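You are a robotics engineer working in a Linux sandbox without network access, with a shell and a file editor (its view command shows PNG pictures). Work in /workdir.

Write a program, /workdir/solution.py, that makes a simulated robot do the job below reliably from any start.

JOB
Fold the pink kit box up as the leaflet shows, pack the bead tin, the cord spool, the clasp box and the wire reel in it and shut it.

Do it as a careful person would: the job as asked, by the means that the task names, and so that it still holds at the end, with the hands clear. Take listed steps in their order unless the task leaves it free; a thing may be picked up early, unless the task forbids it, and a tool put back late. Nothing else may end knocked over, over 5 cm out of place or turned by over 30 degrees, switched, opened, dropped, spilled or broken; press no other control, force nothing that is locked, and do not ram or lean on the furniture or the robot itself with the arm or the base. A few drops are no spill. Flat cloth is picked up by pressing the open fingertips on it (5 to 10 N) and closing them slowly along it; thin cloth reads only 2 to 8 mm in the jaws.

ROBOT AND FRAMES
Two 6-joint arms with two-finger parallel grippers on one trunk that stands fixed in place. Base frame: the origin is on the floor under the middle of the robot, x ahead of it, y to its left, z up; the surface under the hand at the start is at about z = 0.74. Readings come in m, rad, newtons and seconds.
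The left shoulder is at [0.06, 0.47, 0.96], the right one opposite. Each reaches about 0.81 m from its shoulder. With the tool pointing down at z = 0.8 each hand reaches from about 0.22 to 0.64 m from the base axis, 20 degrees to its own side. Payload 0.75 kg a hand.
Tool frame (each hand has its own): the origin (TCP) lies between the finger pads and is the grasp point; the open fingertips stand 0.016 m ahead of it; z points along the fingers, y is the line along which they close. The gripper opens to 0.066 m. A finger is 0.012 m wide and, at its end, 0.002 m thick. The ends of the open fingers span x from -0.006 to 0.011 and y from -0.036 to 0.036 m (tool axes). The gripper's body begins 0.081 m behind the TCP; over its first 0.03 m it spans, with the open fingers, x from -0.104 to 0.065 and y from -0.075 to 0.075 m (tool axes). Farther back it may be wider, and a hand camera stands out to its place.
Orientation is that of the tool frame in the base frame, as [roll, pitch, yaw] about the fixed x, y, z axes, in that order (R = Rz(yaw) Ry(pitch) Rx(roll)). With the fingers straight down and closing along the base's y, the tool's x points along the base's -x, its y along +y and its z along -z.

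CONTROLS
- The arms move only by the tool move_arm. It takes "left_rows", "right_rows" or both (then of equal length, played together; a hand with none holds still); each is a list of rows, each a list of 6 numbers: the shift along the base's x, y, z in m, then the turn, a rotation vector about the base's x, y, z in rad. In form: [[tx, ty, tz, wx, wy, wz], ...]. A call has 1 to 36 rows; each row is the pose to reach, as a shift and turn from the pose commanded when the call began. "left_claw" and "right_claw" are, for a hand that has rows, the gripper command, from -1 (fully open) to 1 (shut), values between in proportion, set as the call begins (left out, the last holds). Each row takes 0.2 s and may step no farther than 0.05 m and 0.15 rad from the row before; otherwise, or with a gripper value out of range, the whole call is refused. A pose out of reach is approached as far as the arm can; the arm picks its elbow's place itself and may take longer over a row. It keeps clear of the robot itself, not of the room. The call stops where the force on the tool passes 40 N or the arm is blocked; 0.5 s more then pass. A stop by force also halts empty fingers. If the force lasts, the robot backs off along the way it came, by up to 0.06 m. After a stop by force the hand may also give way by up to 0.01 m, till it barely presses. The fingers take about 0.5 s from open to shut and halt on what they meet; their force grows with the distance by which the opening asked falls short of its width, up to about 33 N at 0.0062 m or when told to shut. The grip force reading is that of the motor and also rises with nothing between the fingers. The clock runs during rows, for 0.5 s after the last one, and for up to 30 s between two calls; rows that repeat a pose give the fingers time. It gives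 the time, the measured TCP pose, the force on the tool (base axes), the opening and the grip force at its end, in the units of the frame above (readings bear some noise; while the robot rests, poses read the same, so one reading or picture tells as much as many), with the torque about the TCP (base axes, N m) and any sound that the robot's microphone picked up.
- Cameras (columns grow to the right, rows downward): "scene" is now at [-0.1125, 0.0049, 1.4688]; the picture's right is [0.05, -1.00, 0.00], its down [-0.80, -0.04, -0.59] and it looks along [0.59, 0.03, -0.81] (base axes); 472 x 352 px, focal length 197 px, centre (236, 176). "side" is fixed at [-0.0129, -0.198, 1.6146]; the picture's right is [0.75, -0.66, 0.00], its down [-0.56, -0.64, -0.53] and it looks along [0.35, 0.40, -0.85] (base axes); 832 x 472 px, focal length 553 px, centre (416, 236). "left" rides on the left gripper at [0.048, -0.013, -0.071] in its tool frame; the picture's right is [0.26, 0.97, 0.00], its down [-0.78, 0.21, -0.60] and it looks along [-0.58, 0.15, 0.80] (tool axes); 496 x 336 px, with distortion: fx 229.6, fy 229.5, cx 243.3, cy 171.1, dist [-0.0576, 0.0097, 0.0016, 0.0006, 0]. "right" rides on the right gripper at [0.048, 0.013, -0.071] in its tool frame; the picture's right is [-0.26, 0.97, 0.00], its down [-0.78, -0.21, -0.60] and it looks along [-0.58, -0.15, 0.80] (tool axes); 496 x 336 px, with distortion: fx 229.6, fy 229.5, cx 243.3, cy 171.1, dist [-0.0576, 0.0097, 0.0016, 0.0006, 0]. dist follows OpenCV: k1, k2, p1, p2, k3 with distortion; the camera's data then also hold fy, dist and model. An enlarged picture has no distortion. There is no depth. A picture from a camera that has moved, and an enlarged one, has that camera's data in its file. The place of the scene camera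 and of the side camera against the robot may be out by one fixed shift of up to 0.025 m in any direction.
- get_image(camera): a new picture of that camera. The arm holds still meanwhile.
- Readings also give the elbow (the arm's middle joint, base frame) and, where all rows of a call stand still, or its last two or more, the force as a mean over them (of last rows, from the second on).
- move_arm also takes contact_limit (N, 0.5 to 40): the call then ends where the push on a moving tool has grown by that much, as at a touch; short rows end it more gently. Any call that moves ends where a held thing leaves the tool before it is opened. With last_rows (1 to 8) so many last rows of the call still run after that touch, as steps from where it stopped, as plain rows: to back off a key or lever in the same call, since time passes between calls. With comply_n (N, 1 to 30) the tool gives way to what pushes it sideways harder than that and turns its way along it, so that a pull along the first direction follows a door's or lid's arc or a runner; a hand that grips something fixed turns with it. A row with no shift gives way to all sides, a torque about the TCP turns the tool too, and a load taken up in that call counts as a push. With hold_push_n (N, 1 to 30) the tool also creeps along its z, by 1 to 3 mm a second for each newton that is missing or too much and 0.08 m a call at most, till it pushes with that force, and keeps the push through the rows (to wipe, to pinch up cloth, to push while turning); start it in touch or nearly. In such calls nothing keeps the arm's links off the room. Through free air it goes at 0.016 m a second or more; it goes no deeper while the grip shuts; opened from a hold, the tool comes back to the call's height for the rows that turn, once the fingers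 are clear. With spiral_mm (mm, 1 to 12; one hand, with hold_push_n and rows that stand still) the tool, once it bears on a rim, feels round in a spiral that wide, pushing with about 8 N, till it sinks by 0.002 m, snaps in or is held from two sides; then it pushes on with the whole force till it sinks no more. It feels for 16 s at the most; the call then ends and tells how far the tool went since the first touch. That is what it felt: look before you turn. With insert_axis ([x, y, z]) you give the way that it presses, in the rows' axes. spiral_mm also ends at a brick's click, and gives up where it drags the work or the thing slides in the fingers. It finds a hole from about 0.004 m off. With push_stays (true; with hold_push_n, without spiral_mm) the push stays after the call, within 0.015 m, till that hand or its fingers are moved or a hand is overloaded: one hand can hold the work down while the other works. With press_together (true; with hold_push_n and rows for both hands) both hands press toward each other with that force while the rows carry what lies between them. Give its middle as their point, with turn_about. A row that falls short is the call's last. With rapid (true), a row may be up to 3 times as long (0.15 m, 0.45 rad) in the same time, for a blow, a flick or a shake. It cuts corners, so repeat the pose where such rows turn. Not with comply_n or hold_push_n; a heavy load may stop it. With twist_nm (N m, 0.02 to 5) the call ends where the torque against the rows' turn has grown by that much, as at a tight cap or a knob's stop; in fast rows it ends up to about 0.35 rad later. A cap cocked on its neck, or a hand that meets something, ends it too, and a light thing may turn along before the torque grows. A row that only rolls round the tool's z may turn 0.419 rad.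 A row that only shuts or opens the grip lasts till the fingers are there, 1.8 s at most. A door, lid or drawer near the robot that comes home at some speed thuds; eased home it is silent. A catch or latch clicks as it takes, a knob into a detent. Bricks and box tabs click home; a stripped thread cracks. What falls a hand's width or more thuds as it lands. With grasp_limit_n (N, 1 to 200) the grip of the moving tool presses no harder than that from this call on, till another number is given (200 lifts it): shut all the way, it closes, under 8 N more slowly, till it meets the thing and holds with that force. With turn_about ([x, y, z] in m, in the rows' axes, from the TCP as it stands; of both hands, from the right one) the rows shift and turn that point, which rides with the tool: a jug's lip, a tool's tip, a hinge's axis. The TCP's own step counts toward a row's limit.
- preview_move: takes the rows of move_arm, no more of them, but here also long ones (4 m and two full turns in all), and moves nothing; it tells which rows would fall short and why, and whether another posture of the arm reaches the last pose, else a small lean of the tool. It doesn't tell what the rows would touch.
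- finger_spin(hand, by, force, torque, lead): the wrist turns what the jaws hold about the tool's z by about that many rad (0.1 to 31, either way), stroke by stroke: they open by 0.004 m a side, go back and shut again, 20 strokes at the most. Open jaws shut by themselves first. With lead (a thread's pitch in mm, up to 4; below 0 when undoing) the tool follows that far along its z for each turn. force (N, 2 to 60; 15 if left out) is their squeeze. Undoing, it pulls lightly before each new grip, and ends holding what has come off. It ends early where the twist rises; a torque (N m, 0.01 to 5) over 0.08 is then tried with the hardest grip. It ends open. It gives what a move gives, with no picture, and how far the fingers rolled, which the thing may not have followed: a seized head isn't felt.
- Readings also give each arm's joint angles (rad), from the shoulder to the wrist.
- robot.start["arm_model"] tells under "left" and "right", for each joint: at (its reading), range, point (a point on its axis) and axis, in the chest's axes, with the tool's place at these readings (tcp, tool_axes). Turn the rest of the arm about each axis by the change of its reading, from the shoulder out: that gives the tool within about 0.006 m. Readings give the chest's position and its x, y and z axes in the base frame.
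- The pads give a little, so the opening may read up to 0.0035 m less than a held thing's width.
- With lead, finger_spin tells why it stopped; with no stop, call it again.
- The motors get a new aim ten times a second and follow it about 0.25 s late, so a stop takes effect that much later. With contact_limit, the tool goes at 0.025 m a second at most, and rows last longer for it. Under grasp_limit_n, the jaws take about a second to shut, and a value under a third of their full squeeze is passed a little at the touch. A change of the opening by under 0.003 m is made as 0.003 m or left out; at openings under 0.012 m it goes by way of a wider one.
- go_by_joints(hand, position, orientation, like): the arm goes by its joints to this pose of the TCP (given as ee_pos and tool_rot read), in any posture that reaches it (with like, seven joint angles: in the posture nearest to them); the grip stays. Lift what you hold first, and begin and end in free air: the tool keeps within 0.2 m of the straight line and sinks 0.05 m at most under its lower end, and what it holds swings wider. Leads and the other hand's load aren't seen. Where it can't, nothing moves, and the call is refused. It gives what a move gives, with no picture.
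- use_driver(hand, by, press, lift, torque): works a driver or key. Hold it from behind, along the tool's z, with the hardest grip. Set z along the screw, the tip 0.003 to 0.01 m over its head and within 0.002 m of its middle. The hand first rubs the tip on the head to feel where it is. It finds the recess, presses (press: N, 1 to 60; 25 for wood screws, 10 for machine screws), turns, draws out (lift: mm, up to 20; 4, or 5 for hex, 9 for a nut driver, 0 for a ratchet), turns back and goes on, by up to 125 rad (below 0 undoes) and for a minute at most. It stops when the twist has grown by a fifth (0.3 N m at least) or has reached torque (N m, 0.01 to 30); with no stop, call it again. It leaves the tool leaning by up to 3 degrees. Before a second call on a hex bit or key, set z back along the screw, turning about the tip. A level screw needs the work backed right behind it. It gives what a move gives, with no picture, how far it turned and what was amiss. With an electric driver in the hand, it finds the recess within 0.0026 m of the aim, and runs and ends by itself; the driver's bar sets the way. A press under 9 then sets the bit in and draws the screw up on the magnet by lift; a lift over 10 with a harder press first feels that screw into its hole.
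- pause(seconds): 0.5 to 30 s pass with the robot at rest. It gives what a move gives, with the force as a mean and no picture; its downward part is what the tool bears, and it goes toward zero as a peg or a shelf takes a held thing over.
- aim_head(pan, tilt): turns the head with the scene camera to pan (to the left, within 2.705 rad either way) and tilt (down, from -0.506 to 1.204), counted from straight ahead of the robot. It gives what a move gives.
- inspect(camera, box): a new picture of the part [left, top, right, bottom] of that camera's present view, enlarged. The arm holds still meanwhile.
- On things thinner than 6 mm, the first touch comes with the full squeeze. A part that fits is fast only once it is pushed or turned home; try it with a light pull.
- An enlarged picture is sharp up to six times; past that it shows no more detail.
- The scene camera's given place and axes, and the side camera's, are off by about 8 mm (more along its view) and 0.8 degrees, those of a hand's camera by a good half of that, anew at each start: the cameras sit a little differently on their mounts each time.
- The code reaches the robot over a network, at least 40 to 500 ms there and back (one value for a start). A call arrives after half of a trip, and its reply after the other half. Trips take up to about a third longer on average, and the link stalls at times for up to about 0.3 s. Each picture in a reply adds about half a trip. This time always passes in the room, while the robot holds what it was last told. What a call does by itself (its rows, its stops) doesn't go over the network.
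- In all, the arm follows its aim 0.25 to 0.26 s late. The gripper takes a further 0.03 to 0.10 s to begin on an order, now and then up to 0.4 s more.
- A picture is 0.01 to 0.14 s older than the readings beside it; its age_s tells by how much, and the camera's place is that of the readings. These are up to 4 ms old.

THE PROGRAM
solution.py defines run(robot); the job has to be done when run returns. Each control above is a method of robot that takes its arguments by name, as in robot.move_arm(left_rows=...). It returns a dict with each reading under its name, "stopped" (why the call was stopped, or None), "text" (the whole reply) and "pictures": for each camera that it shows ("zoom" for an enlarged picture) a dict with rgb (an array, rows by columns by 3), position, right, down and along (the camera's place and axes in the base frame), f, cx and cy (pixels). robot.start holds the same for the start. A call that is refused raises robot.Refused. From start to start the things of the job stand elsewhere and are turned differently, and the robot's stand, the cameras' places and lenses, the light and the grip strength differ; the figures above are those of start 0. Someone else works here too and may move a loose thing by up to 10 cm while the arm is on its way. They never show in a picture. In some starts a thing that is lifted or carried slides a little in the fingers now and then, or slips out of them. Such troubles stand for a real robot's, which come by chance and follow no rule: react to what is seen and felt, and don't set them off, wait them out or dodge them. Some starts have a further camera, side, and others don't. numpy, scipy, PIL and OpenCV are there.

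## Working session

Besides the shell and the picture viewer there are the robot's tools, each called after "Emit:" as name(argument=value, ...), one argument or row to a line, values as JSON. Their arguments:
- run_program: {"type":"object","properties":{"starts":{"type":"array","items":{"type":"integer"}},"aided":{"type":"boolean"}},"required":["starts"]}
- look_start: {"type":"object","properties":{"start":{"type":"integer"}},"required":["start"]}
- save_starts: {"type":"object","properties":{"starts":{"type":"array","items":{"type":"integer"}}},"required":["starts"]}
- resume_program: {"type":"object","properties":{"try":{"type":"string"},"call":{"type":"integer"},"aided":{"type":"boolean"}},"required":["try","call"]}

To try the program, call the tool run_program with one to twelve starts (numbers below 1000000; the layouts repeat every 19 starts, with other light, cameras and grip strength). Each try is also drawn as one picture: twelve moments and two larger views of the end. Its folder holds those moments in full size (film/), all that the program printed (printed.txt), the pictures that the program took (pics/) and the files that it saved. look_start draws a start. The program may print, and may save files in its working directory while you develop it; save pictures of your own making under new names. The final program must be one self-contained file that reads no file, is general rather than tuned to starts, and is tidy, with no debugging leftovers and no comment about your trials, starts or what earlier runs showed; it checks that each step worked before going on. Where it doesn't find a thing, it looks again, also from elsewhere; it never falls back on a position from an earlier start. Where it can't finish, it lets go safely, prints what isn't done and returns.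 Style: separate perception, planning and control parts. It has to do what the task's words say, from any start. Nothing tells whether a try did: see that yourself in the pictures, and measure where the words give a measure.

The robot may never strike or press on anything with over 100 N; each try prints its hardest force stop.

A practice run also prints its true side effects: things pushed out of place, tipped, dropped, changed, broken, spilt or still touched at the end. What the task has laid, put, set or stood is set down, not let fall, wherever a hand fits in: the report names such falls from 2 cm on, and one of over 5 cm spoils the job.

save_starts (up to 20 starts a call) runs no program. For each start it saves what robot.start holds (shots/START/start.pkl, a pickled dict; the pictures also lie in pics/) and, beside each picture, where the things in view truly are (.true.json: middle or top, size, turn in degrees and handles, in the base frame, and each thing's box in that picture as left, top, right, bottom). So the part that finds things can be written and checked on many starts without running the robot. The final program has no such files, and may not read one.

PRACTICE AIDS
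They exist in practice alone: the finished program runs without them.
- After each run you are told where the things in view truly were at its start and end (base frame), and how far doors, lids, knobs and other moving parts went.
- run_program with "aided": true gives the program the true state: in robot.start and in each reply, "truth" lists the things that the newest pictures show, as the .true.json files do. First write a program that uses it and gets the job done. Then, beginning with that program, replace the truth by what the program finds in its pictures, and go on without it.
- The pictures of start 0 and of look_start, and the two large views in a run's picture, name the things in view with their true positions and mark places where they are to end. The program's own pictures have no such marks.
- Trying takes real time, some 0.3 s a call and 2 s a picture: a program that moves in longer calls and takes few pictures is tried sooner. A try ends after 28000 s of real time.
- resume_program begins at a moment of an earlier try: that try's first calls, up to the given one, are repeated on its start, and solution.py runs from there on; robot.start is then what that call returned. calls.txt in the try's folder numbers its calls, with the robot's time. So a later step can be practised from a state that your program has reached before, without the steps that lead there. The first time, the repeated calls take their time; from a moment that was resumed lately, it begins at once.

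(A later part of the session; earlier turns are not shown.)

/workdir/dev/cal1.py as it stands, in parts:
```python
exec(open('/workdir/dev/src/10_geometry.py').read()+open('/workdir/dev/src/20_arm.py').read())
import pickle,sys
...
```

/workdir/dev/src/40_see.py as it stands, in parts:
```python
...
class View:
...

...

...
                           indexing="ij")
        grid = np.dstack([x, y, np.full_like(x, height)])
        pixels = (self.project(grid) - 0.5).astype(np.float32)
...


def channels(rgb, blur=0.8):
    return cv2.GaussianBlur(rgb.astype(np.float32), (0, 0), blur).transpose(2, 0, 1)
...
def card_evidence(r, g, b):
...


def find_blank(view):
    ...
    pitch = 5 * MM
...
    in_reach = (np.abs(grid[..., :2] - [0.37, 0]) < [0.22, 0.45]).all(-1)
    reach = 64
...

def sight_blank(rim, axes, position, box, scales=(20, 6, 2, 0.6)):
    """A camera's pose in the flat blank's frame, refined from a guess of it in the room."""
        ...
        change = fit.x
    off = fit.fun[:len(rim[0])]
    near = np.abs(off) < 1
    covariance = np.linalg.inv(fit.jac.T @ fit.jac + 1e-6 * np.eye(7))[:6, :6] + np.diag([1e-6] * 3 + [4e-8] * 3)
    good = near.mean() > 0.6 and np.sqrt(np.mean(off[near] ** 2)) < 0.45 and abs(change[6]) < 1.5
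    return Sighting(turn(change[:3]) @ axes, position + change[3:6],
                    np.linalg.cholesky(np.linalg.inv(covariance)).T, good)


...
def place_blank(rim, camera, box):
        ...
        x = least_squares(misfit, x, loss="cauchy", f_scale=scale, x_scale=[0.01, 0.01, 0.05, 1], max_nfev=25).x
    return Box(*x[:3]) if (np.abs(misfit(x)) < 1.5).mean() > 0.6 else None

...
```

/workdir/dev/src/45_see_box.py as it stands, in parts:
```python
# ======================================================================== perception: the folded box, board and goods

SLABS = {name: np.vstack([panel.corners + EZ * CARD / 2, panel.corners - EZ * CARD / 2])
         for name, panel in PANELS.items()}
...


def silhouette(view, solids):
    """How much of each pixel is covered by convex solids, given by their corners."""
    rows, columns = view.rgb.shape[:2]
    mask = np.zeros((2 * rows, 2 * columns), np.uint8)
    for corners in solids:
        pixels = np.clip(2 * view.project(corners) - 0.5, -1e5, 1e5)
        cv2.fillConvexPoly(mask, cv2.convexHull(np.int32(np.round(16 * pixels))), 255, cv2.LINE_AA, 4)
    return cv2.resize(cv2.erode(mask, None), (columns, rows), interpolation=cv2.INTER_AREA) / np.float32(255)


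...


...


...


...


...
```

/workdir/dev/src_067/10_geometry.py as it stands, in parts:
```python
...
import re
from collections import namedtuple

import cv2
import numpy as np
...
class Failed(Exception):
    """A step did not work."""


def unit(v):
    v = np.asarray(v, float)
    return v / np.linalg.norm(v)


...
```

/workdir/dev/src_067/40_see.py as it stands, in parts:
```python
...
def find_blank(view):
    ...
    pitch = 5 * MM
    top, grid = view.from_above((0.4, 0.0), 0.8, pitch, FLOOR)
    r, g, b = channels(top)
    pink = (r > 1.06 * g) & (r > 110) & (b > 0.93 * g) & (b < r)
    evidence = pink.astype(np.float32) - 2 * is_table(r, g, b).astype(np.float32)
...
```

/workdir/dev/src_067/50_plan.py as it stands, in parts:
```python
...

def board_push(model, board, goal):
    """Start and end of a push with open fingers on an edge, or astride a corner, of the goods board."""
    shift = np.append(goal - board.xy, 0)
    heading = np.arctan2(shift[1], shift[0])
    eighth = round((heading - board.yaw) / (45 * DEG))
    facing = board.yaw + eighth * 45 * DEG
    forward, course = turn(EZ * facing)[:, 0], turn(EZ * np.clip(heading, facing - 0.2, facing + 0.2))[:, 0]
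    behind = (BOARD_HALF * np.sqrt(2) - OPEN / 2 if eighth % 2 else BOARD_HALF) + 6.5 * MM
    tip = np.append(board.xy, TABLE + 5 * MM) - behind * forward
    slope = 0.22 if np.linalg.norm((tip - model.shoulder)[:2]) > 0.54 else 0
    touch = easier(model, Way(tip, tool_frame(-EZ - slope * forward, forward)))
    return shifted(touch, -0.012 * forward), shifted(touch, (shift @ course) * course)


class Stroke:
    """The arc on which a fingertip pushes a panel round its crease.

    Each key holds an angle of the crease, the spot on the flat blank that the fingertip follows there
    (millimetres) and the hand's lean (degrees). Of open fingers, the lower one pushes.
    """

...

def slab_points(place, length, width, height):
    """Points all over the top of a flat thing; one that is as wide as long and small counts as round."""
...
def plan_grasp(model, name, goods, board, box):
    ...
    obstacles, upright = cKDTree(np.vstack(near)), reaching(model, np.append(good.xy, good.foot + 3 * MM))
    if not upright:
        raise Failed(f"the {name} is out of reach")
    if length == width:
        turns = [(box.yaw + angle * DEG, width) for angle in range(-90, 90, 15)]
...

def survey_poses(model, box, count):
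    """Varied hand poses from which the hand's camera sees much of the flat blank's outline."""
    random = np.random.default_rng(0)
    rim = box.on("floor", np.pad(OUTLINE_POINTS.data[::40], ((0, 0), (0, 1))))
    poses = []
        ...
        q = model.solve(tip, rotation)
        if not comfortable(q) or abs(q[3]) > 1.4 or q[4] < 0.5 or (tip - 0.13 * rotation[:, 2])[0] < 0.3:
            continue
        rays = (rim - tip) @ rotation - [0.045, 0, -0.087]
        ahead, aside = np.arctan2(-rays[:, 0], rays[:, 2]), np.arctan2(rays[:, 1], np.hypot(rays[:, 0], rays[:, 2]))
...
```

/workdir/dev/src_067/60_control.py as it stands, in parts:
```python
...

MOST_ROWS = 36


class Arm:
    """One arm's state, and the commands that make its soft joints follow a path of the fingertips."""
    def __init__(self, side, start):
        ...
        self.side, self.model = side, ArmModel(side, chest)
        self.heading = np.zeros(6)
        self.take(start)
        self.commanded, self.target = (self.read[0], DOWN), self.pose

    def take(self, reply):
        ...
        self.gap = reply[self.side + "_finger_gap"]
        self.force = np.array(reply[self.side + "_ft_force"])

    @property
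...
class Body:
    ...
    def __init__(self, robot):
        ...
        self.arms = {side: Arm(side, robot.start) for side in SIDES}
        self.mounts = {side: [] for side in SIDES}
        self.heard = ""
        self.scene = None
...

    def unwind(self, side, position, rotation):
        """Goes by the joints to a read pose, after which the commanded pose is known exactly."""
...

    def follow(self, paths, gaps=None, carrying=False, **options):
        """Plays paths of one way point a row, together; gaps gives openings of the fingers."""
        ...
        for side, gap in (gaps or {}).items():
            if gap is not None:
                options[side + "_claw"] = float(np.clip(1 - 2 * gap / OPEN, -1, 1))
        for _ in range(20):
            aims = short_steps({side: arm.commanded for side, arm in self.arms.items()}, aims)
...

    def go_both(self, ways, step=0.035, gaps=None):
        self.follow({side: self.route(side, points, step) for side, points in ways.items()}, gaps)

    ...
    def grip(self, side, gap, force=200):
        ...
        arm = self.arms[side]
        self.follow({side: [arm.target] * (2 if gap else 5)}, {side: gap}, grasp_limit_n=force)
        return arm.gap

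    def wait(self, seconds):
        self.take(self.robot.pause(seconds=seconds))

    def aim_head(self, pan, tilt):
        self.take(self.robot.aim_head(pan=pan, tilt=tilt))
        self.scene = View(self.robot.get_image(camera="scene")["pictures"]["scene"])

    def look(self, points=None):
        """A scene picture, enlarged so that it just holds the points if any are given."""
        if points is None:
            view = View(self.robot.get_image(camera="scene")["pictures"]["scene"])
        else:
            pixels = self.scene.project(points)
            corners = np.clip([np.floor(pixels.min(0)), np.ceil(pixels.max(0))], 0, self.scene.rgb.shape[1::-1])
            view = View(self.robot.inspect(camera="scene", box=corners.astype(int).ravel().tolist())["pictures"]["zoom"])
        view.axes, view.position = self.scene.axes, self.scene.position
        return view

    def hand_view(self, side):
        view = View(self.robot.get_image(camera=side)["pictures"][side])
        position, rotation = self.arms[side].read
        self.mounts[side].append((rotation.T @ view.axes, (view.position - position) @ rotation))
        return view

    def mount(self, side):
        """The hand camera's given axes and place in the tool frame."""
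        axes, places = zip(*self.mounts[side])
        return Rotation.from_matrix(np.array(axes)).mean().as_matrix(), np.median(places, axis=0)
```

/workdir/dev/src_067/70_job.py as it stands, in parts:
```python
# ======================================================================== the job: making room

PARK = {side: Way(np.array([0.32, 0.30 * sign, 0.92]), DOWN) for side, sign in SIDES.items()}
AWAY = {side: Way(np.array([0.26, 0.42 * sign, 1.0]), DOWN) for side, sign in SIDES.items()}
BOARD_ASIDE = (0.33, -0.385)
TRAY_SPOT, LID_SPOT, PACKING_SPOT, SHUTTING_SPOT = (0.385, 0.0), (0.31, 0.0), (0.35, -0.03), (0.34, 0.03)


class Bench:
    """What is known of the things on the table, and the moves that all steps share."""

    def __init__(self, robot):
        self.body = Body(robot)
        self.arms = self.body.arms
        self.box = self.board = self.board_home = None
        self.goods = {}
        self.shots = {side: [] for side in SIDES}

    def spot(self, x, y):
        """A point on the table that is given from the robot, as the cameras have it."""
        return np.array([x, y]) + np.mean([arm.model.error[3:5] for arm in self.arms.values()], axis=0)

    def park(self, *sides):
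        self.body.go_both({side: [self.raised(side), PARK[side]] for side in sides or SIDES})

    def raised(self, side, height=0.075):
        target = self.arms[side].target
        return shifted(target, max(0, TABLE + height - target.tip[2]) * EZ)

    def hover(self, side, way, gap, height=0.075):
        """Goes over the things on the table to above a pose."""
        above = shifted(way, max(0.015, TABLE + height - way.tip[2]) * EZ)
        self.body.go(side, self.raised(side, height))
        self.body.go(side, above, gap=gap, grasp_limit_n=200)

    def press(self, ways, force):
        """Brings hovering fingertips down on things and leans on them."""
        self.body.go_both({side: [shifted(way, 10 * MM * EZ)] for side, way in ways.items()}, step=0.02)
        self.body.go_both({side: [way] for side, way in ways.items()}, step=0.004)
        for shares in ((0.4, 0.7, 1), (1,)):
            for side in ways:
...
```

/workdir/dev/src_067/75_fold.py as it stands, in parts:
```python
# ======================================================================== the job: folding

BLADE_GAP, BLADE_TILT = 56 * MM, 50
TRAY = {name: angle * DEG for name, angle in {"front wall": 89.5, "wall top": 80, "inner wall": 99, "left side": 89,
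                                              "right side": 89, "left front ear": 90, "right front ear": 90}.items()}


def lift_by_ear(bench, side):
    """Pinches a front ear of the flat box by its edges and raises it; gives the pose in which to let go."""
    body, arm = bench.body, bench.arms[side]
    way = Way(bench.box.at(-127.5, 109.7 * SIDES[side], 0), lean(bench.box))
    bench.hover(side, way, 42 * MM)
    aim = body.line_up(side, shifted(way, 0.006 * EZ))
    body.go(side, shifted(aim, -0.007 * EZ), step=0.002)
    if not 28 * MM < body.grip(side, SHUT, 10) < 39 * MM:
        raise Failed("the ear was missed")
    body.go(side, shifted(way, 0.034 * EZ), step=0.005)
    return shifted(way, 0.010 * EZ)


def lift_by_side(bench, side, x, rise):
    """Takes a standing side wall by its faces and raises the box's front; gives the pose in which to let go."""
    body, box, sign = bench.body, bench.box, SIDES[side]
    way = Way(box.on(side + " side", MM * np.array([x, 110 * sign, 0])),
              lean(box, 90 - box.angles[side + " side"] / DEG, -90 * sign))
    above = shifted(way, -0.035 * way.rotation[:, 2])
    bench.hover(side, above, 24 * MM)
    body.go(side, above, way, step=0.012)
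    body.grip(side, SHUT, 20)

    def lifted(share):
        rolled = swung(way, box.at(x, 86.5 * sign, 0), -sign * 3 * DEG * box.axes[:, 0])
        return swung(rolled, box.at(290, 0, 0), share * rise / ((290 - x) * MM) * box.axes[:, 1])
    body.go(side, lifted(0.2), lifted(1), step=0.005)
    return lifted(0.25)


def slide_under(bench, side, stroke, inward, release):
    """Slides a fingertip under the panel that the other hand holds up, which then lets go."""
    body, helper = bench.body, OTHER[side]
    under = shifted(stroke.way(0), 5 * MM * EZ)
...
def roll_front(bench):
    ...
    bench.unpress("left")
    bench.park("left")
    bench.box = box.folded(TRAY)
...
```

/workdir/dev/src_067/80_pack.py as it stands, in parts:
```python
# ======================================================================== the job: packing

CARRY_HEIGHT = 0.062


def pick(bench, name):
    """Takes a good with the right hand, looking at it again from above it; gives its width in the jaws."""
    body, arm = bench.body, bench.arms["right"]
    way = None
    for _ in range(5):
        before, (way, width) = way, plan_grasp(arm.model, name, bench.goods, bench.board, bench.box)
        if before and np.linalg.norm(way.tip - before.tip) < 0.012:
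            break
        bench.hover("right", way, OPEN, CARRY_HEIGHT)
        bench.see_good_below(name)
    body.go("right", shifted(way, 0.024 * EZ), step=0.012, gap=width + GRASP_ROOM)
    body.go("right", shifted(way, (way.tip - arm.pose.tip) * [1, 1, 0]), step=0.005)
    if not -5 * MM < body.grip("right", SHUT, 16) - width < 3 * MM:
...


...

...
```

View /workdir/dev/m.png

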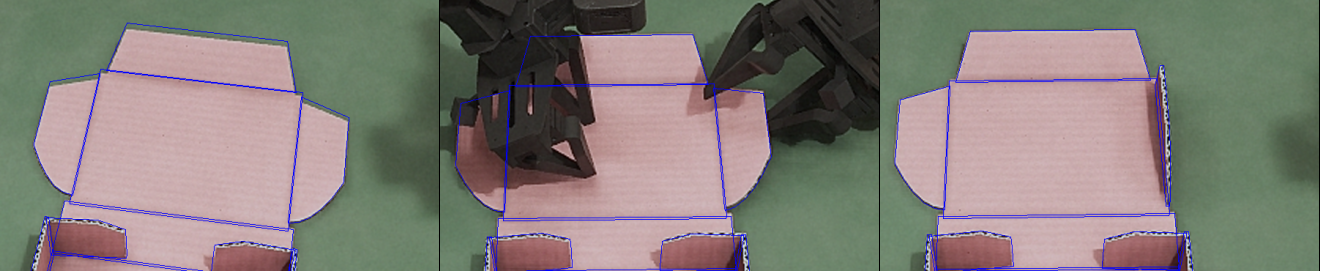

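```bash
cd /workdir/dev; python3 - <<'E'
def sub(f,a,b):
    s=open(f).read();assert s.count(a)==1,(f,a,s.count(a));open(f,'w').write(s.replace(a,b))
sub('src/40_see.py','''    """1 where a colour may be card, -1 where it is table, and 0 where it is dark like the robot."""
    green = greenness(r, g, b)
    table = ramp(green, 0.04, 0.1)
    return np.maximum(ramp(green, -0.03, -0.08) * ramp(r, 50, 80), ramp(r, 140, 165)) * (1 - table) - table
''','''    """1 where a colour is light or reddish like card, -1 where it is table, and 0 where it is dark like the robot."""
    redness = (r + 8) / (g + 8)
    table = ramp(greenness(r, g, b), 0.04, 0.1) * ramp(redness, 1.02, 0.96)
    return np.maximum(ramp(redness, 1.1, 1.2) * ramp(r, 50, 80), ramp(r, 130, 155)) * (1 - table) - table
''')
open('src/45_see_box.py','w').write('''# ======================================================================== perception: the folded box, board and goods

SLABS = {name: np.vstack([panel.corners + EZ * CARD / 2, panel.corners - EZ * CARD / 2])
         for name, panel in PANELS.items()}
# Bands of radii in millimetres on a round good's top: where its colour is, and two where it is not.
BANDS = {"bead tin": ((13.3, 15.7), (10, 12), (17, 19)), "cord spool": ((13, 19), (0, 11), (21, 24)),
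         "wire reel": ((14.5, 21), (0, 12), (23, 26))}


def silhouette(view, solids):
    """How much of each pixel is covered by convex solids, given by their corners."""
    rows, columns = view.rgb.shape[:2]
    mask = np.zeros((2 * rows, 2 * columns), np.uint8)
    for corners in solids:
        pixels = np.clip(2 * view.project(corners) - 0.5, -1e5, 1e5)
        cv2.fillConvexPoly(mask, cv2.convexHull(np.int32(np.round(16 * pixels))), 255, cv2.LINE_AA, 4)
    return cv2.resize(cv2.erode(mask, None), (columns, rows), interpolation=cv2.INTER_AREA) / np.float32(255)


def box_solids(box):
    return [box.on(name, slab) for name, slab in SLABS.items()]


def block(place, length, width, height):
    corners = np.array(list(itertools.product((-length / 2, length / 2), (-width / 2, width / 2), (0, height))))
    return corners @ turn(EZ * place.yaw).T + [*place.xy, place.foot]


def board_solid(place):
    return block(place, 2 * BOARD_HALF, 2 * BOARD_HALF, BOARD_TOP - TABLE)


def outline_agreement(view, solids, evidence):
    """1 if the evidence is positive just inside the solids' outline and negative just outside, and 0 if it is alike."""
    mask = silhouette(view, solids)
    kernel = np.ones((2 * int(8 * MM / view.pixel_size(solids[0][0])) + 1,) * 2)
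    inner, outer = (np.vdot(band, evidence) / (np.vdot(band, np.abs(evidence)) + 0.05 * band.sum() + 1)
                    for band in (mask - cv2.erode(mask, kernel), cv2.dilate(mask, kernel) - mask))
    return (inner - outer) / 2


def climb(score, x, steps):
    """Pattern search for the highest score near x."""
    best = score(x)
    for step in steps:
        for _ in range(12):
            start = x
            for move in [*np.eye(len(x)) * step, *np.eye(len(x)) * -step, None]:
                trial = x + (x - start if move is None else move)
                value = score(trial)
                if value > best:
                    x, best = trial, value
            if x is start:
                break
    return x


def fit_box(view, guess, creases):
    """The box's place and the angles of some creases, from its outline against the table, and how well that agrees.

    What the outline does not show stays as it was guessed.
    """
    evidence = card_evidence(*channels(view.rgb))
    pixel_area = (view.pixel_size(guess.origin) / MM) ** 2
    units = np.r_[MM, MM, 0.4 * DEG, [0.4 * DEG if name in ("back wall", "lid") else DEG for name in creases]]
    start = np.r_[guess.x, guess.y, guess.yaw, [guess.angles[name] for name in creases]]

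    def box_of(x):
        values = start + x * units
        return Box(*values[:3], guess.angles | dict(zip(creases, values[3:])))

    def score(x):
        cover = np.vdot(silhouette(view, box_solids(box_of(x))), evidence)
        return pixel_area * cover - 25 * np.log1p(np.abs(x) / 4).sum()
    near = climb(score, np.zeros(len(start)), (16, 4))
    tried = itertools.product(np.arange(0, 110, 2 + 3 * len(creases)) * DEG, repeat=len(creases))
    far = max((np.r_[near[:3], (angles - start[3:]) / units[3:]] for angles in tried), key=score)
    box = box_of(max((climb(score, x, (8, 3, 1, 0.4)) for x in (near, far)), key=score))
    return box, outline_agreement(view, box_solids(box), evidence)


def ear_angle(view, box, ear):
    """How far an ear of a standing side is folded, from the flutes that show along its upper edge."""
    green, panel = channels(view.rgb, 0.6)[1], PANELS[ear]
    flutes = cv2.GaussianBlur(np.abs(green - cv2.medianBlur(green, 5)), (0, 0), 1.5 * MM / view.pixel_size(box.origin))
    edge = panel.pivot + MM * (np.outer(np.arange(10, 42, 2), panel.outward) + 21 * np.sign(panel.pivot[1]) * EY)

    def score(angle):
        pixels = view.project(box.folded({ear: angle}).on(ear, edge)) - 0.5
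        return np.sqrt(map_coordinates(flutes, pixels.T[::-1], order=1)).mean()
    return max(np.arange(-40, 130, 2) * DEG, key=score)


def best_match(evidence, grid, shapes):
    """The place and score of the best fit in a picture from above; shapes maps yaws to masks inside and outside."""
    matches = []
    for yaw, (inside, *outside) in shapes.items():
        means = [cv2.filter2D(evidence, -1, np.float32(mask / mask.sum()), borderType=cv2.BORDER_CONSTANT)
                 for mask in (inside, *outside)]
        score = means[0] - np.mean(means[1:], axis=0)
        peak = np.unravel_index(score.argmax(), score.shape)
        matches.append((Place(grid[peak][:2], yaw), score[peak]))
    return max(matches, key=lambda match: match[1])


def oblongs(length, width, margin, yaws):
    """Masks of an oblong and of a margin round it, in pixels, for each yaw."""
    reach = int(np.hypot(length, width) / 2 + 1.5 * margin) + 1
    points = np.dstack(np.mgrid[-reach:reach + 1, -reach:reach + 1])
    beyond = {yaw: (np.abs(points @ turn(EZ * yaw)[:2, :2]) - [length / 2, width / 2]).max(-1) for yaw in yaws}
    return {yaw: (off < 0, (off > 0) & (off < margin)) for yaw, off in beyond.items()}


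def board_evidence(view, box):
    """Like card_evidence, but without the box and without vivid colours."""
    r, g, b = channels(view.rgb)
    evidence = card_evidence(r, g, b) * (r < 1.7 * g)
    return evidence * (1 - cv2.dilate(silhouette(view, box_solids(box)), None))


def find_board(view, box):
    """Rough place of the goods board in a wide picture."""
    pitch = 5 * MM
    top, grid = view.from_above(board_evidence(view, box), (0.4, -0.15), (0.28, 0.45), pitch, BOARD_TOP)
    return best_match(top, grid, oblongs(*[2 * BOARD_HALF / pitch] * 2, 4, np.arange(-45, 45, 6) * DEG))[0]


def fit_board(view, guess, box):
    """The goods board's place, refined from a guess, and how well its outline agrees."""
    evidence = board_evidence(view, box)

    def place_of(x):
        return Place(guess.xy + x[:2] * MM, guess.yaw + x[2] * DEG)
    board = place_of(climb(lambda x: np.vdot(silhouette(view, [board_solid(place_of(x))]), evidence),
                           np.zeros(3), (8, 3, 1)))
    return board, outline_agreement(view, [board_solid(board)], evidence)


def good_evidence(name, top):
    """Where a picture from above, at a millimetre a pixel, has a good's colour; the tin's is a thin teal ring."""
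    r, g, b = np.log(channels(top, 0.6) + 8)
    if name == "bead tin":
        return ramp(cv2.morphologyEx(g - r, cv2.MORPH_TOPHAT, np.ones((6, 6))), 0.01, 0.07) * ramp(b - r, 0.4, 0.25)
    if name == "cord spool":
        return ramp(np.minimum(r, g) - b, 0.15, 0.4) * ramp(r - g, 0.3, 0.2)
    if name == "wire reel":
        return ramp(b - r, 0.15, 0.35) * ramp(g - r, 0, 0.1)
    purple = ramp(b - g, 0.15, 0.3) * ramp(r - g, 0, 0.1) * ramp(b - r, -0.1, 0) * np.exp(b)
    return ramp(purple / (cv2.dilate(cv2.blur(purple, (5, 5)), np.ones((21, 21))) + 10), 0.4, 0.8)


def find_good(view, name, centre, half, foot):
    """Place of a good near a point, taken to stand at the height foot, or None."""
    top, grid = view.from_above(view.rgb, centre, (half, half), MM, foot + GOODS_HEIGHT)
    if name in BANDS:
        radius = np.hypot(*np.mgrid[-26:27, -26:27])
        shapes = {0.0: [(radius >= inner) & (radius < outer) for inner, outer in BANDS[name]]}
    else:
        shapes = oblongs(*GOODS[name], 4, np.arange(-90, 90, 3) * DEG)
    place, score = best_match(np.float32(good_evidence(name, top)), grid, shapes)
    find_good.score = score
    return place._replace(foot=foot) if score > 0.4 else None


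def settled(view, good, board, box):
    """A good's place moved along the camera's ray onto what it stands on: the board, the box's floor or the table."""
    for foot, corners in ((BOARD_TOP, board_solid(board)[[0, 2, 6, 4]]),
                          (FLOOR, box.on("floor", PANELS["floor"].corners)), (TABLE, None)):
        ray = np.append(good.xy, good.foot + GOODS_HEIGHT) - view.position
        point = view.position + ray * (foot + GOODS_HEIGHT - view.position[2]) / ray[2]
        if corners is None or within(corners, point[None]):
            return Place(point[:2], good.yaw, foot)


def other_things(view, box, board):
    """Points on the table that are covered or hidden by light things other than the box and the board."""
    known = cv2.dilate(silhouette(view, box_solids(box) + [board_solid(board)]), np.ones((9, 9)))
    top, grid = view.from_above(card_evidence(*channels(view.rgb)) - known, (0.6, 0), (0.3, 0.7), 0.01, TABLE)
    return grid[cv2.morphologyEx(np.uint8(top > 0.5), cv2.MORPH_OPEN, np.ones((3, 3))) > 0][:, :2]


''')
f='src/40_see.py'
s=open(f).read();i=s.index('    def from_above');j=s.index('def channels')
s=s[:i]+'''    def pixel_size(self, point):
        return np.linalg.norm(point - self.position) / self.focal[0]

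    def from_above(self, image, centre, halves, pitch, height):
        """An image of this view laid on a level plane, rows along x and columns along y, with the grid's points."""
        x, y = np.meshgrid(*(np.arange(middle - half, middle + half, pitch) for middle, half in zip(centre, halves)),
                           indexing="ij")
        grid = np.dstack([x, y, np.full_like(x, height)])
        pixels = (self.project(grid) - 0.5).astype(np.float32)
        return cv2.remap(np.float32(image), pixels[..., 0], pixels[..., 1], cv2.INTER_LINEAR), grid


'''+s[j:]
open(f,'w').write(s)
sub(f,'''    top, grid = view.from_above((0.4, 0.0), 0.8, pitch, FLOOR)
    evidence = card_evidence(*channels(top))
''','''    evidence, grid = view.from_above(card_evidence(*channels(view.rgb)), (0.4, 0.0), (0.6, 0.8), pitch, FLOOR)
''')
E
cat > t_goods.py <<'E'
exec(open('/workdir/dev/data.py').read())
def spoil(v,sat):
    if sat!=1:
        v=mkview(dict(v.__dict__));x=v.rgb*sat
        if sat<1: x=cv2.GaussianBlur(x,(0,0),1.0)+np.random.randn(*x.shape)*3
        v.rgb=np.float32(np.clip(x,0,255)/sat)
    return v
pat=sys.argv[1] if len(sys.argv)>1 else '*'
W,B,G,L=(recs(k,pat) for k in('wide','board','goods','below'))
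for sat in(1,1.5,0.7):
    e=[]
    for r in W:
        t=r['truth'].get('goods board')
        if t and 's14' not in r['f']: e.append(np.linalg.norm(find_board(spoil(r['view'],sat),r['box']).xy-mine(r,t['centre'])[:2])/MM)
    print(sat,'wide',len(e),np.percentile(e,[50,100]));e=[]
    for r in B:
        t=r['truth'].get('goods board')
        if t and 's14' not in r['f']:
            c=mine(r,t['centre'])[:2];p,a=fit_board(spoil(r['view'],sat),Place(c+.01,t['yaw']*DEG+.08),r['box']);e.append([np.linalg.norm(p.xy-c)/MM,abs(p.yaw/DEG-t['yaw']),a])
    print(' board',len(e),np.percentile(e,[0,50,100],axis=0).T.ravel())
    for n in GOODS:
      for kind,R in(('zoom',G+B),('below',L)):
        e=[];neg=[0]
        for r in R:
            if 's14' in r['f'] or kind=='below' and r['name']!=n: continue
            v=spoil(r['view'],sat);t=r['truth'].get(n);d=v.axes@v.rays([[236,176]])[0];c=(v.position+d*(0.76-v.position[2])/d[2])[:2]
            if t:
                p=mine(r,t['centre'])[:2]
                if kind=='below': c=p
                if np.abs(p-c).max()>0.11: continue
                g=find_good(v,n,c,0.14 if kind=='zoom' else 0.05,t['foot_top_z'][0])
                e.append([find_good.score,np.linalg.norm(g.xy-p)/MM if g else 99,abs(wrap(2*(g.yaw-t['yaw']*DEG)))/2/DEG if g and n=='clasp box' else 0])
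            else: find_good(v,n,c,0.14,BOARD_TOP);neg.append(find_good.score)
        print('  ',n,kind,len(e),'score',np.percentile(e,[0,50],axis=0)[:,0],'err',np.percentile(e,[50,100],axis=0)[:,1:].T.ravel(),'absent',np.sort(neg)[-2:])
E
python3 t_goods.py
```

```text
1 wide 43 [2.53 6.67]
 board 23 [0.   2.24 3.16 0.42 0.58 2.42 0.87 0.93 0.94]
   bead tin zoom 38 score [0.74 0.92] err [1.48 2.98 0.   0.  ] absent [0]
   bead tin below 4 score [0.92 0.96] err [1.21 3.61 0.   0.  ] absent [0]
   cord spool zoom 38 score [0.74 0.82] err [0.95 3.13 0.   0.  ] absent [0]
   cord spool below 4 score [0.44 0.63] err [2.12 2.24 0.   0.  ] absent [0]
   clasp box zoom 38 score [0.8  0.83] err [0.8  2.68 1.   3.  ] absent [0]
   clasp box below 4 score [0.64 0.73] err [1.   2.83 1.   3.  ] absent [0]
   wire reel zoom 39 score [0.97 0.99] err [0.78 2.35 0.   0.  ] absent [0]
   wire reel below 4 score [0.95 0.98] err [2.   3.61 0.   0.  ] absent [0]
1.5 wide 43 [1.47 6.67]
 board 23 [0.   2.24 3.16 0.42 0.58 2.42 0.87 0.92 0.94]
   bead tin zoom 38 score [0.32 0.77] err [ 1.57 99.    0.    0.  ] absent [0]
   bead tin below 4 score [0.52 0.83] err [1.21 3.61 0.   0.  ] absent [0]
   cord spool zoom 38 score [0.74 0.83] err [1.11 3.13 0.   0.  ] absent [0]
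   cord spool below 4 score [0.44 0.7 ] err [2.12 2.24 0.   0.  ] absent [0]
   clasp box zoom 38 score [0.64 0.8 ] err [0.76 2.08 0.5  2.  ] absent [0]
   clasp box below 4 score [0.64 0.72] err [1.   2.24 1.   3.  ] absent [0]
   wire reel zoom 39 score [0.97 0.99] err [0.9  2.35 0.   0.  ] absent [0]
   wire reel below 4 score [0.95 0.98] err [2.   2.83 0.   0.  ] absent [0]
0.7 wide 43 [2.76 6.67]
 board 23 [0.   2.24 3.16 0.42 0.58 2.42 0.86 0.93 0.94]
   bead tin zoom 38 score [0.8  0.86] err [1.48 2.91 0.   0.  ] absent [0]
   bead tin below 4 score [0.84 0.87] err [1.21 3.61 0.   0.  ] absent [0]
   cord spool zoom 38 score [0.7  0.79] err [1.54 3.13 0.   0.  ] absent [0]
   cord spool below 4 score [0.42 0.62] err [2.12 2.24 0.   0.  ] absent [0]
   clasp box zoom 38 score [0.8  0.84] err [0.8  2.08 1.   3.  ] absent [0]
   clasp box below 4 score [0.63 0.73] err [1.   2.24 1.   3.  ] absent [0]
   wire reel zoom 39 score [0.97 0.99] err [0.78 2.35 0.   0.  ] absent [0]
   wire reel below 4 score [0.93 0.98] err [1.71 3.61 0.   0.  ] absent [0]
```

```bash
cd /workdir/dev; python3 - <<'E'
s=open('t_goods.py').read()
s=s.replace("                if np.abs(p-c).max()>0.11: continue\n","                if np.abs(p-c).max()>0.17: find_good(v,n,c,0.14,BOARD_TOP);neg.append(find_good.score)\n                if np.abs(p-c).max()>0.11: continue\n")
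open('t_goods.py','w').write(s)
E
python3 t_goods.py | grep zoom | sed 's/err.*absent/absent/'; python3 - <<'E'
exec(open('/workdir/dev/data.py').read())
ims=[]
for r in recs('below'):
    if r['name']=='cord spool':
        v=r['view'];top,_=v.from_above(v.rgb,mine(r,r['truth'][r['name']]['centre']),(.04,.04),MM,.768);ims+=[np.clip(top,0,255),good_evidence(r['name'],top)*255]
        print(top[40,24].round(),top[40,56].round(),top[24,40].round(),top[56,40].round(),'bg',top[40,14].round(),top[14,40].round(),top[66,40].round())
sheet(ims,8,120)
E
```

```text
   bead tin zoom 38 score [0.74 0.92] absent [0.32 0.32]
   cord spool zoom 38 score [0.74 0.82] absent [0.21 0.22]
   clasp box zoom 38 score [0.8  0.83] absent [0.1  0.11]
   wire reel zoom 39 score [0.97 0.99] absent [0.01 0.05]
   bead tin zoom 38 score [0.32 0.77] absent [0.29 0.3 ]
   cord spool zoom 38 score [0.74 0.83] absent [0.24 0.25]
   clasp box zoom 38 score [0.64 0.8 ] absent [0.1  0.11]
   wire reel zoom 39 score [0.97 0.99] absent [0. 0.]
   bead tin zoom 38 score [0.79 0.85] absent [0.28 0.29]
   cord spool zoom 38 score [0.69 0.79] absent [0.21 0.21]
   clasp box zoom 38 score [0.8  0.84] absent [0.12 0.12]
   wire reel zoom 39 score [0.97 0.99] absent [0.   0.04]
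[180. 136.  34.] [191. 152.  37.] [212. 180.  51.] [221. 192.  55.] bg [85. 69. 55.] [170. 155. 137.] [126. 112.  80.]
[139. 102.  27.] [154. 120.  27.] [165. 135.  36.] [160. 131.  34.] bg [98. 77. 60.] [128. 114.  97.] [143. 131. 112.]
[180. 143.  42.] [211. 186.  58.] [198. 168.  49.] [178. 140.  40.] bg [104.  71.  47.] [140. 124. 104.] [123. 107.  89.]
[245. 206.  59.] [157. 111.  32.] [245. 208.  66.] [236. 198.  54.] bg [190. 169. 149.] [179. 157. 135.] [143. 125. 108.]
```

```bash
cd /workdir/dev; python3 - <<'E'
def sub(f,a,b):
    s=open(f).read();assert s.count(a)==1,(f,a,s.count(a));open(f,'w').write(s.replace(a,b))
def cut(f,a,b,new):
    s=open(f).read();i=s.index(a);j=s.index(b,i) if b else len(s);open(f,'w').write(s[:i]+new+s[j:])
sub('src/45_see_box.py',"ramp(np.minimum(r, g) - b, 0.15, 0.4) * ramp(r - g, 0.3, 0.2)","ramp(np.minimum(r, g) - b, 0.25, 0.55) * ramp(r - g, 0.5, 0.35)")
sub('src/10_geometry.py','''    """A step did not work."""
''','''    """A step did not work."""


def require(condition, trouble):
    if not condition:
        raise Failed(trouble)
''')
f='src/40_see.py'
sub(f,'''    off = fit.fun[:len(rim[0])]
    near = np.abs(off) < 1
    covariance = np.linalg.inv(fit.jac.T @ fit.jac + 1e-6 * np.eye(7))[:6, :6] + np.diag([1e-6] * 3 + [4e-8] * 3)
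    good = near.mean() > 0.6 and np.sqrt(np.mean(off[near] ** 2)) < 0.45 and abs(change[6]) < 1.5
    return Sighting(turn(change[:3]) @ axes, position + change[3:6],
                    np.linalg.cholesky(np.linalg.inv(covariance)).T, good)
''','''    covariance = (np.linalg.inv(fit.jac.T @ fit.jac + np.diag(np.r_[10 * spread, 10] ** -2))[:6, :6]
                  + np.diag([1e-6] * 3 + [4e-8] * 3))
    return Sighting(turn(change[:3]) @ axes, position + change[3:6], np.linalg.inv(np.linalg.cholesky(covariance)),
                    outline_fits(fit.fun[:len(rim[0])]) and abs(change[6]) < 1.5)
''')
sub(f,'''def sight_blank(''','''def outline_fits(misfit):
    """Whether many rays meet the outline, and most of those that come near it."""
    on, near = ((np.abs(misfit) < pixels).sum() for pixels in (0.8, 15))
    return on > max(120, 0.65 * near, 0.25 * len(misfit))


def sight_blank(''')
sub(f,"if (np.abs(misfit(x)) < 1.5).mean() > 0.6 else None","if outline_fits(misfit(x)) else None")

f='src/50_plan.py'
cut(f,'def board_push','class Stroke','''def board_push(model, board, goal):
    """Start and end of a push with open fingers on an edge, or astride a corner, of the goods board.

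    A push goes nearly square to the edge or along the diagonal, so it may be the first of two legs.
    """
    shift = goal - board.xy
    heading = np.arctan2(shift[1], shift[0])
    eighth = round((heading - board.yaw) / (45 * DEG))
    facing = board.yaw + eighth * 45 * DEG
    forward, course, second = (turn(EZ * angle)[:, 0] for angle in (
        facing, np.clip(heading, facing - 0.2, facing + 0.2), facing + np.copysign(0.65, heading - facing)))
    length = np.linalg.solve(np.column_stack([course, second])[:2], shift)[0]
    behind = (BOARD_HALF * np.sqrt(2) - OPEN / 2 if eighth % 2 else BOARD_HALF) + 6.5 * MM
    tip = np.append(board.xy, TABLE) - behind * forward
    slope = 0.22 if np.linalg.norm((tip - model.shoulder)[:2]) > 0.54 else 0
    touch = easier(model, Way(tip, tool_frame(-EZ - slope * forward, forward)))
    return shifted(touch, -0.012 * forward), shifted(touch, length * course)


''')
sub(f,'''    if not upright:
        raise Failed(f"the {name} is out of reach")
''','''    require(upright, f"the {name} is out of reach")
''')
sub(f,'''def survey_poses(model, box, count):
    """Varied hand poses from which the hand's camera sees much of the flat blank's outline."""
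    random = np.random.default_rng(0)
''','''def survey_poses(model, box, others, count, random):
    """Varied hand poses, clear of other things, from which the hand's camera sees much of the flat blank's outline."""
''')
sub(f,'''        if not comfortable(q) or abs(q[3]) > 1.4 or q[4] < 0.5 or (tip - 0.13 * rotation[:, 2])[0] < 0.3:
            continue
''','''        palm = (tip - 0.13 * rotation[:, 2])[:2]
        if (not comfortable(q) or q[2] < 0.7 or abs(q[3]) > 1.4 or q[4] < 0.5 or palm[0] < 0.3
                or (np.linalg.norm(others - palm, axis=1) < 0.16).any()):
            continue
''')

f='src/60_control.py'
sub(f,'''MOST_ROWS = 36
''','''MOST_ROWS = 36
PARK = {side: Way(np.array([0.32, 0.30 * sign, 0.92]), DOWN) for side, sign in SIDES.items()}
AWAY = {side: Way(np.array([0.26, 0.42 * sign, 1.0]), DOWN) for side, sign in SIDES.items()}
''')
sub(f,'''        self.heading = np.zeros(6)
''','''        self.heading = np.zeros(6)
        self.gripped_at = None
''')
sub(f,'''        self.force = np.array(reply[self.side + "_ft_force"])
''','')
sub(f,'''        self.mounts = {side: [] for side in SIDES}
''','''        self.gains = {camera: colour_gains(picture) for camera, picture in robot.start["pictures"].items()}
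        self.mounts = {side: [] for side in SIDES}
''')
cut(f,'    def unwind','    def follow','''    def unwind(self, side):
        """Goes out of the way by the joints, after which the commanded pose is known exactly."""
        arm, position = self.arms[side], AWAY[side].tip
        mirror = -SIDES[side]
        like = np.insert(arm.model.read_joints(position, DOWN) * [mirror, 1, 1, mirror, 1, mirror], 2, 0)
        self.take(self.robot.go_by_joints(hand=side, position=position.tolist(), orientation=[np.pi, 0, np.pi],
                                          like=like.tolist()))
        arm.commanded, arm.target = (position, DOWN), arm.pose

''')
sub(f,'''            if gap is not None:
''','''            if gap is not None:
                self.arms[side].gripped_at = None
''')
sub(f,'''grasp_limit_n=force)
''','''grasp_limit_n=force)
        arm.gripped_at = None if gap else arm.pose
''')
cut(f,'    def wait',None,'''    def wait(self, seconds):
        self.take(self.robot.pause(seconds=seconds))

    def raised(self, side, height=0.075):
        target = self.arms[side].target
        return shifted(target, max(0, TABLE + height - target.tip[2]) * EZ)

    def park(self, *sides, at=PARK):
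        self.go_both({side: [self.raised(side), at[side]] for side in sides or SIDES})

    def hover(self, side, way, gap, height=0.075):
        """Goes over the things on the table to above a pose."""
        above = shifted(way, max(0.015, TABLE + height - way.tip[2]) * EZ)
        if self.arms[side].target.tip[2] < TABLE + height - MM:
            self.go(side, self.raised(side, height))
        self.go(side, above, gap=gap, grasp_limit_n=200)

    def press(self, ways, force):
        """Brings hovering fingertips down on things and leans on them."""
        self.go_both({side: [shifted(way, 10 * MM * EZ)] for side, way in ways.items()}, step=0.02)
        self.go_both({side: [way] for side, way in ways.items()}, step=0.004)
        for shares in ((0.4, 0.7, 1), (1,)):
            for side in ways:
                arm = self.arms[side]
                arm.target = arm.pose._replace(force=arm.target.force)
            self.follow({side: [self.arms[side].target._replace(force=-force * share * EZ) for share in shares]
                         for side in ways})

    def unpress(self, *sides):
        paths = {}
        for side in sides:
            arm = self.arms[side]
            paths[side] = ([arm.pose._replace(force=arm.target.force[2] * EZ / 2), arm.pose]
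                           + line(arm.model, arm.pose, shifted(arm.pose, 0.025 * EZ), 0.009))
        self.follow(paths)

    def drag(self, starts, ends, force):
        """Slides a flat thing over the table under hovering fingertips."""
        self.press(starts, force)
        count = int(max(np.linalg.norm(ends[side].tip - starts[side].tip) for side in starts) / 0.008) + 1
        paths = {}
        for side, start in starts.items():
            shift, swing = ends[side].tip - start.tip, turn_vector(ends[side].rotation @ start.rotation.T)
            push = force * (0.4 * shift / max(np.linalg.norm(shift), 0.02) - EZ)
            touch = self.arms[side].pose.tip
            paths[side] = [Way(touch + shift * share, turn(swing * share) @ start.rotation, push)
                           for share in np.arange(count + 1) / count]
        self.follow(paths)
        self.unpress(*starts)

    def let_go(self):
        """Sets down what is held where it was taken and draws both hands back, one that holds a thing down last."""
        for side, arm in sorted(self.arms.items(), key=lambda item: -item[1].target.force[2]):
            if arm.gripped_at and arm.gap > MM:
                with suppress(Failed):
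                    above = shifted(arm.gripped_at, (arm.pose.tip - arm.gripped_at.tip) * EZ)
                    self.go(side, above, arm.gripped_at, step=0.008)
                with suppress(Failed):
                    self.grip(side, arm.gap + 12 * MM)
            with suppress(Failed):
                back = shifted(arm.pose, -0.04 * arm.pose.rotation[:, 2])
                self.go(side, arm.pose, back if arm.pose.tip[2] < TABLE + 0.15 else arm.pose, step=0.01)
            with suppress(Failed):
                self.park(side)
            with suppress(self.robot.Refused):
                self.unwind(side)

    def picture(self, camera):
        return View(self.robot.get_image(camera=camera)["pictures"][camera], self.gains[camera])

    def aim_head(self, pan, tilt):
        self.take(self.robot.aim_head(pan=pan, tilt=tilt))
        self.scene = self.picture("scene")

    def look(self, points=None, margin=0.025):
        """A scene picture; if points are given, it is enlarged so that it just holds them and a margin."""
        if points is None:
            view = self.picture("scene")
        else:
            pixels, room = self.scene.project(points), margin / self.scene.pixel_size(points[0])
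            size = np.array(self.scene.rgb.shape[1::-1])
            low = np.clip(np.floor(pixels.min(0) - room), 0, size - 20)
            corners = np.r_[low, np.clip(np.ceil(pixels.max(0) + room), low + 20, size)].astype(int).tolist()
            view = View(self.robot.inspect(camera="scene", box=corners)["pictures"]["zoom"], self.gains["scene"])
        view.axes, view.position = self.scene.axes, self.scene.position
        return view

    def survey(self, side):
        """A hand camera's picture, with the pose that the readings give."""
        view = self.picture(side)
        position, rotation = self.arms[side].read
        self.mounts[side].append((rotation.T @ view.axes, (view.position - position) @ rotation))
        return view

    def mount(self, side):
        """The hand camera's given axes and place in the tool frame."""
        axes, places = zip(*self.mounts[side])
        return Rotation.from_matrix(np.array(axes)).mean().as_matrix(), np.median(places, axis=0)

    def look_down(self, side):
        """A hand camera's picture, with its true pose."""
        view, arm = self.picture(side), self.arms[side]
        view.axes, view.position = arm.model.camera_pose(arm.q, self.mount(side))
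        return view


''')
sub(f,'''    def go_both(self, ways, step=0.035, gaps=None):
        self.follow({side: self.route(side, points, step) for side, points in ways.items()}, gaps)''','''    def go_both(self, ways, step=0.035):
        self.follow({side: self.route(side, points, step) for side, points in ways.items()})''')
sub('src/10_geometry.py','from collections import namedtuple\n','from collections import namedtuple\nfrom contextlib import suppress\n')

open('src/65_look.py','w').write('''# ======================================================================== keeping track of things


class Bench:
    """What is known of the things on the table, and how to look for them."""

    def __init__(self, body):
        self.body = body
        self.box = self.board = self.board_home = self.others = None
        self.goods = {}
        self.shots = {side: [] for side in SIDES}
        self.random = np.random.default_rng(0)

    def spot(self, x, y):
        """A point on the table that is given from the robot, as the cameras have it."""
        return np.array([x, y]) + np.mean([arm.model.error[3:5] for arm in self.body.arms.values()], axis=0)

    def box_at(self, x, y, yaw):
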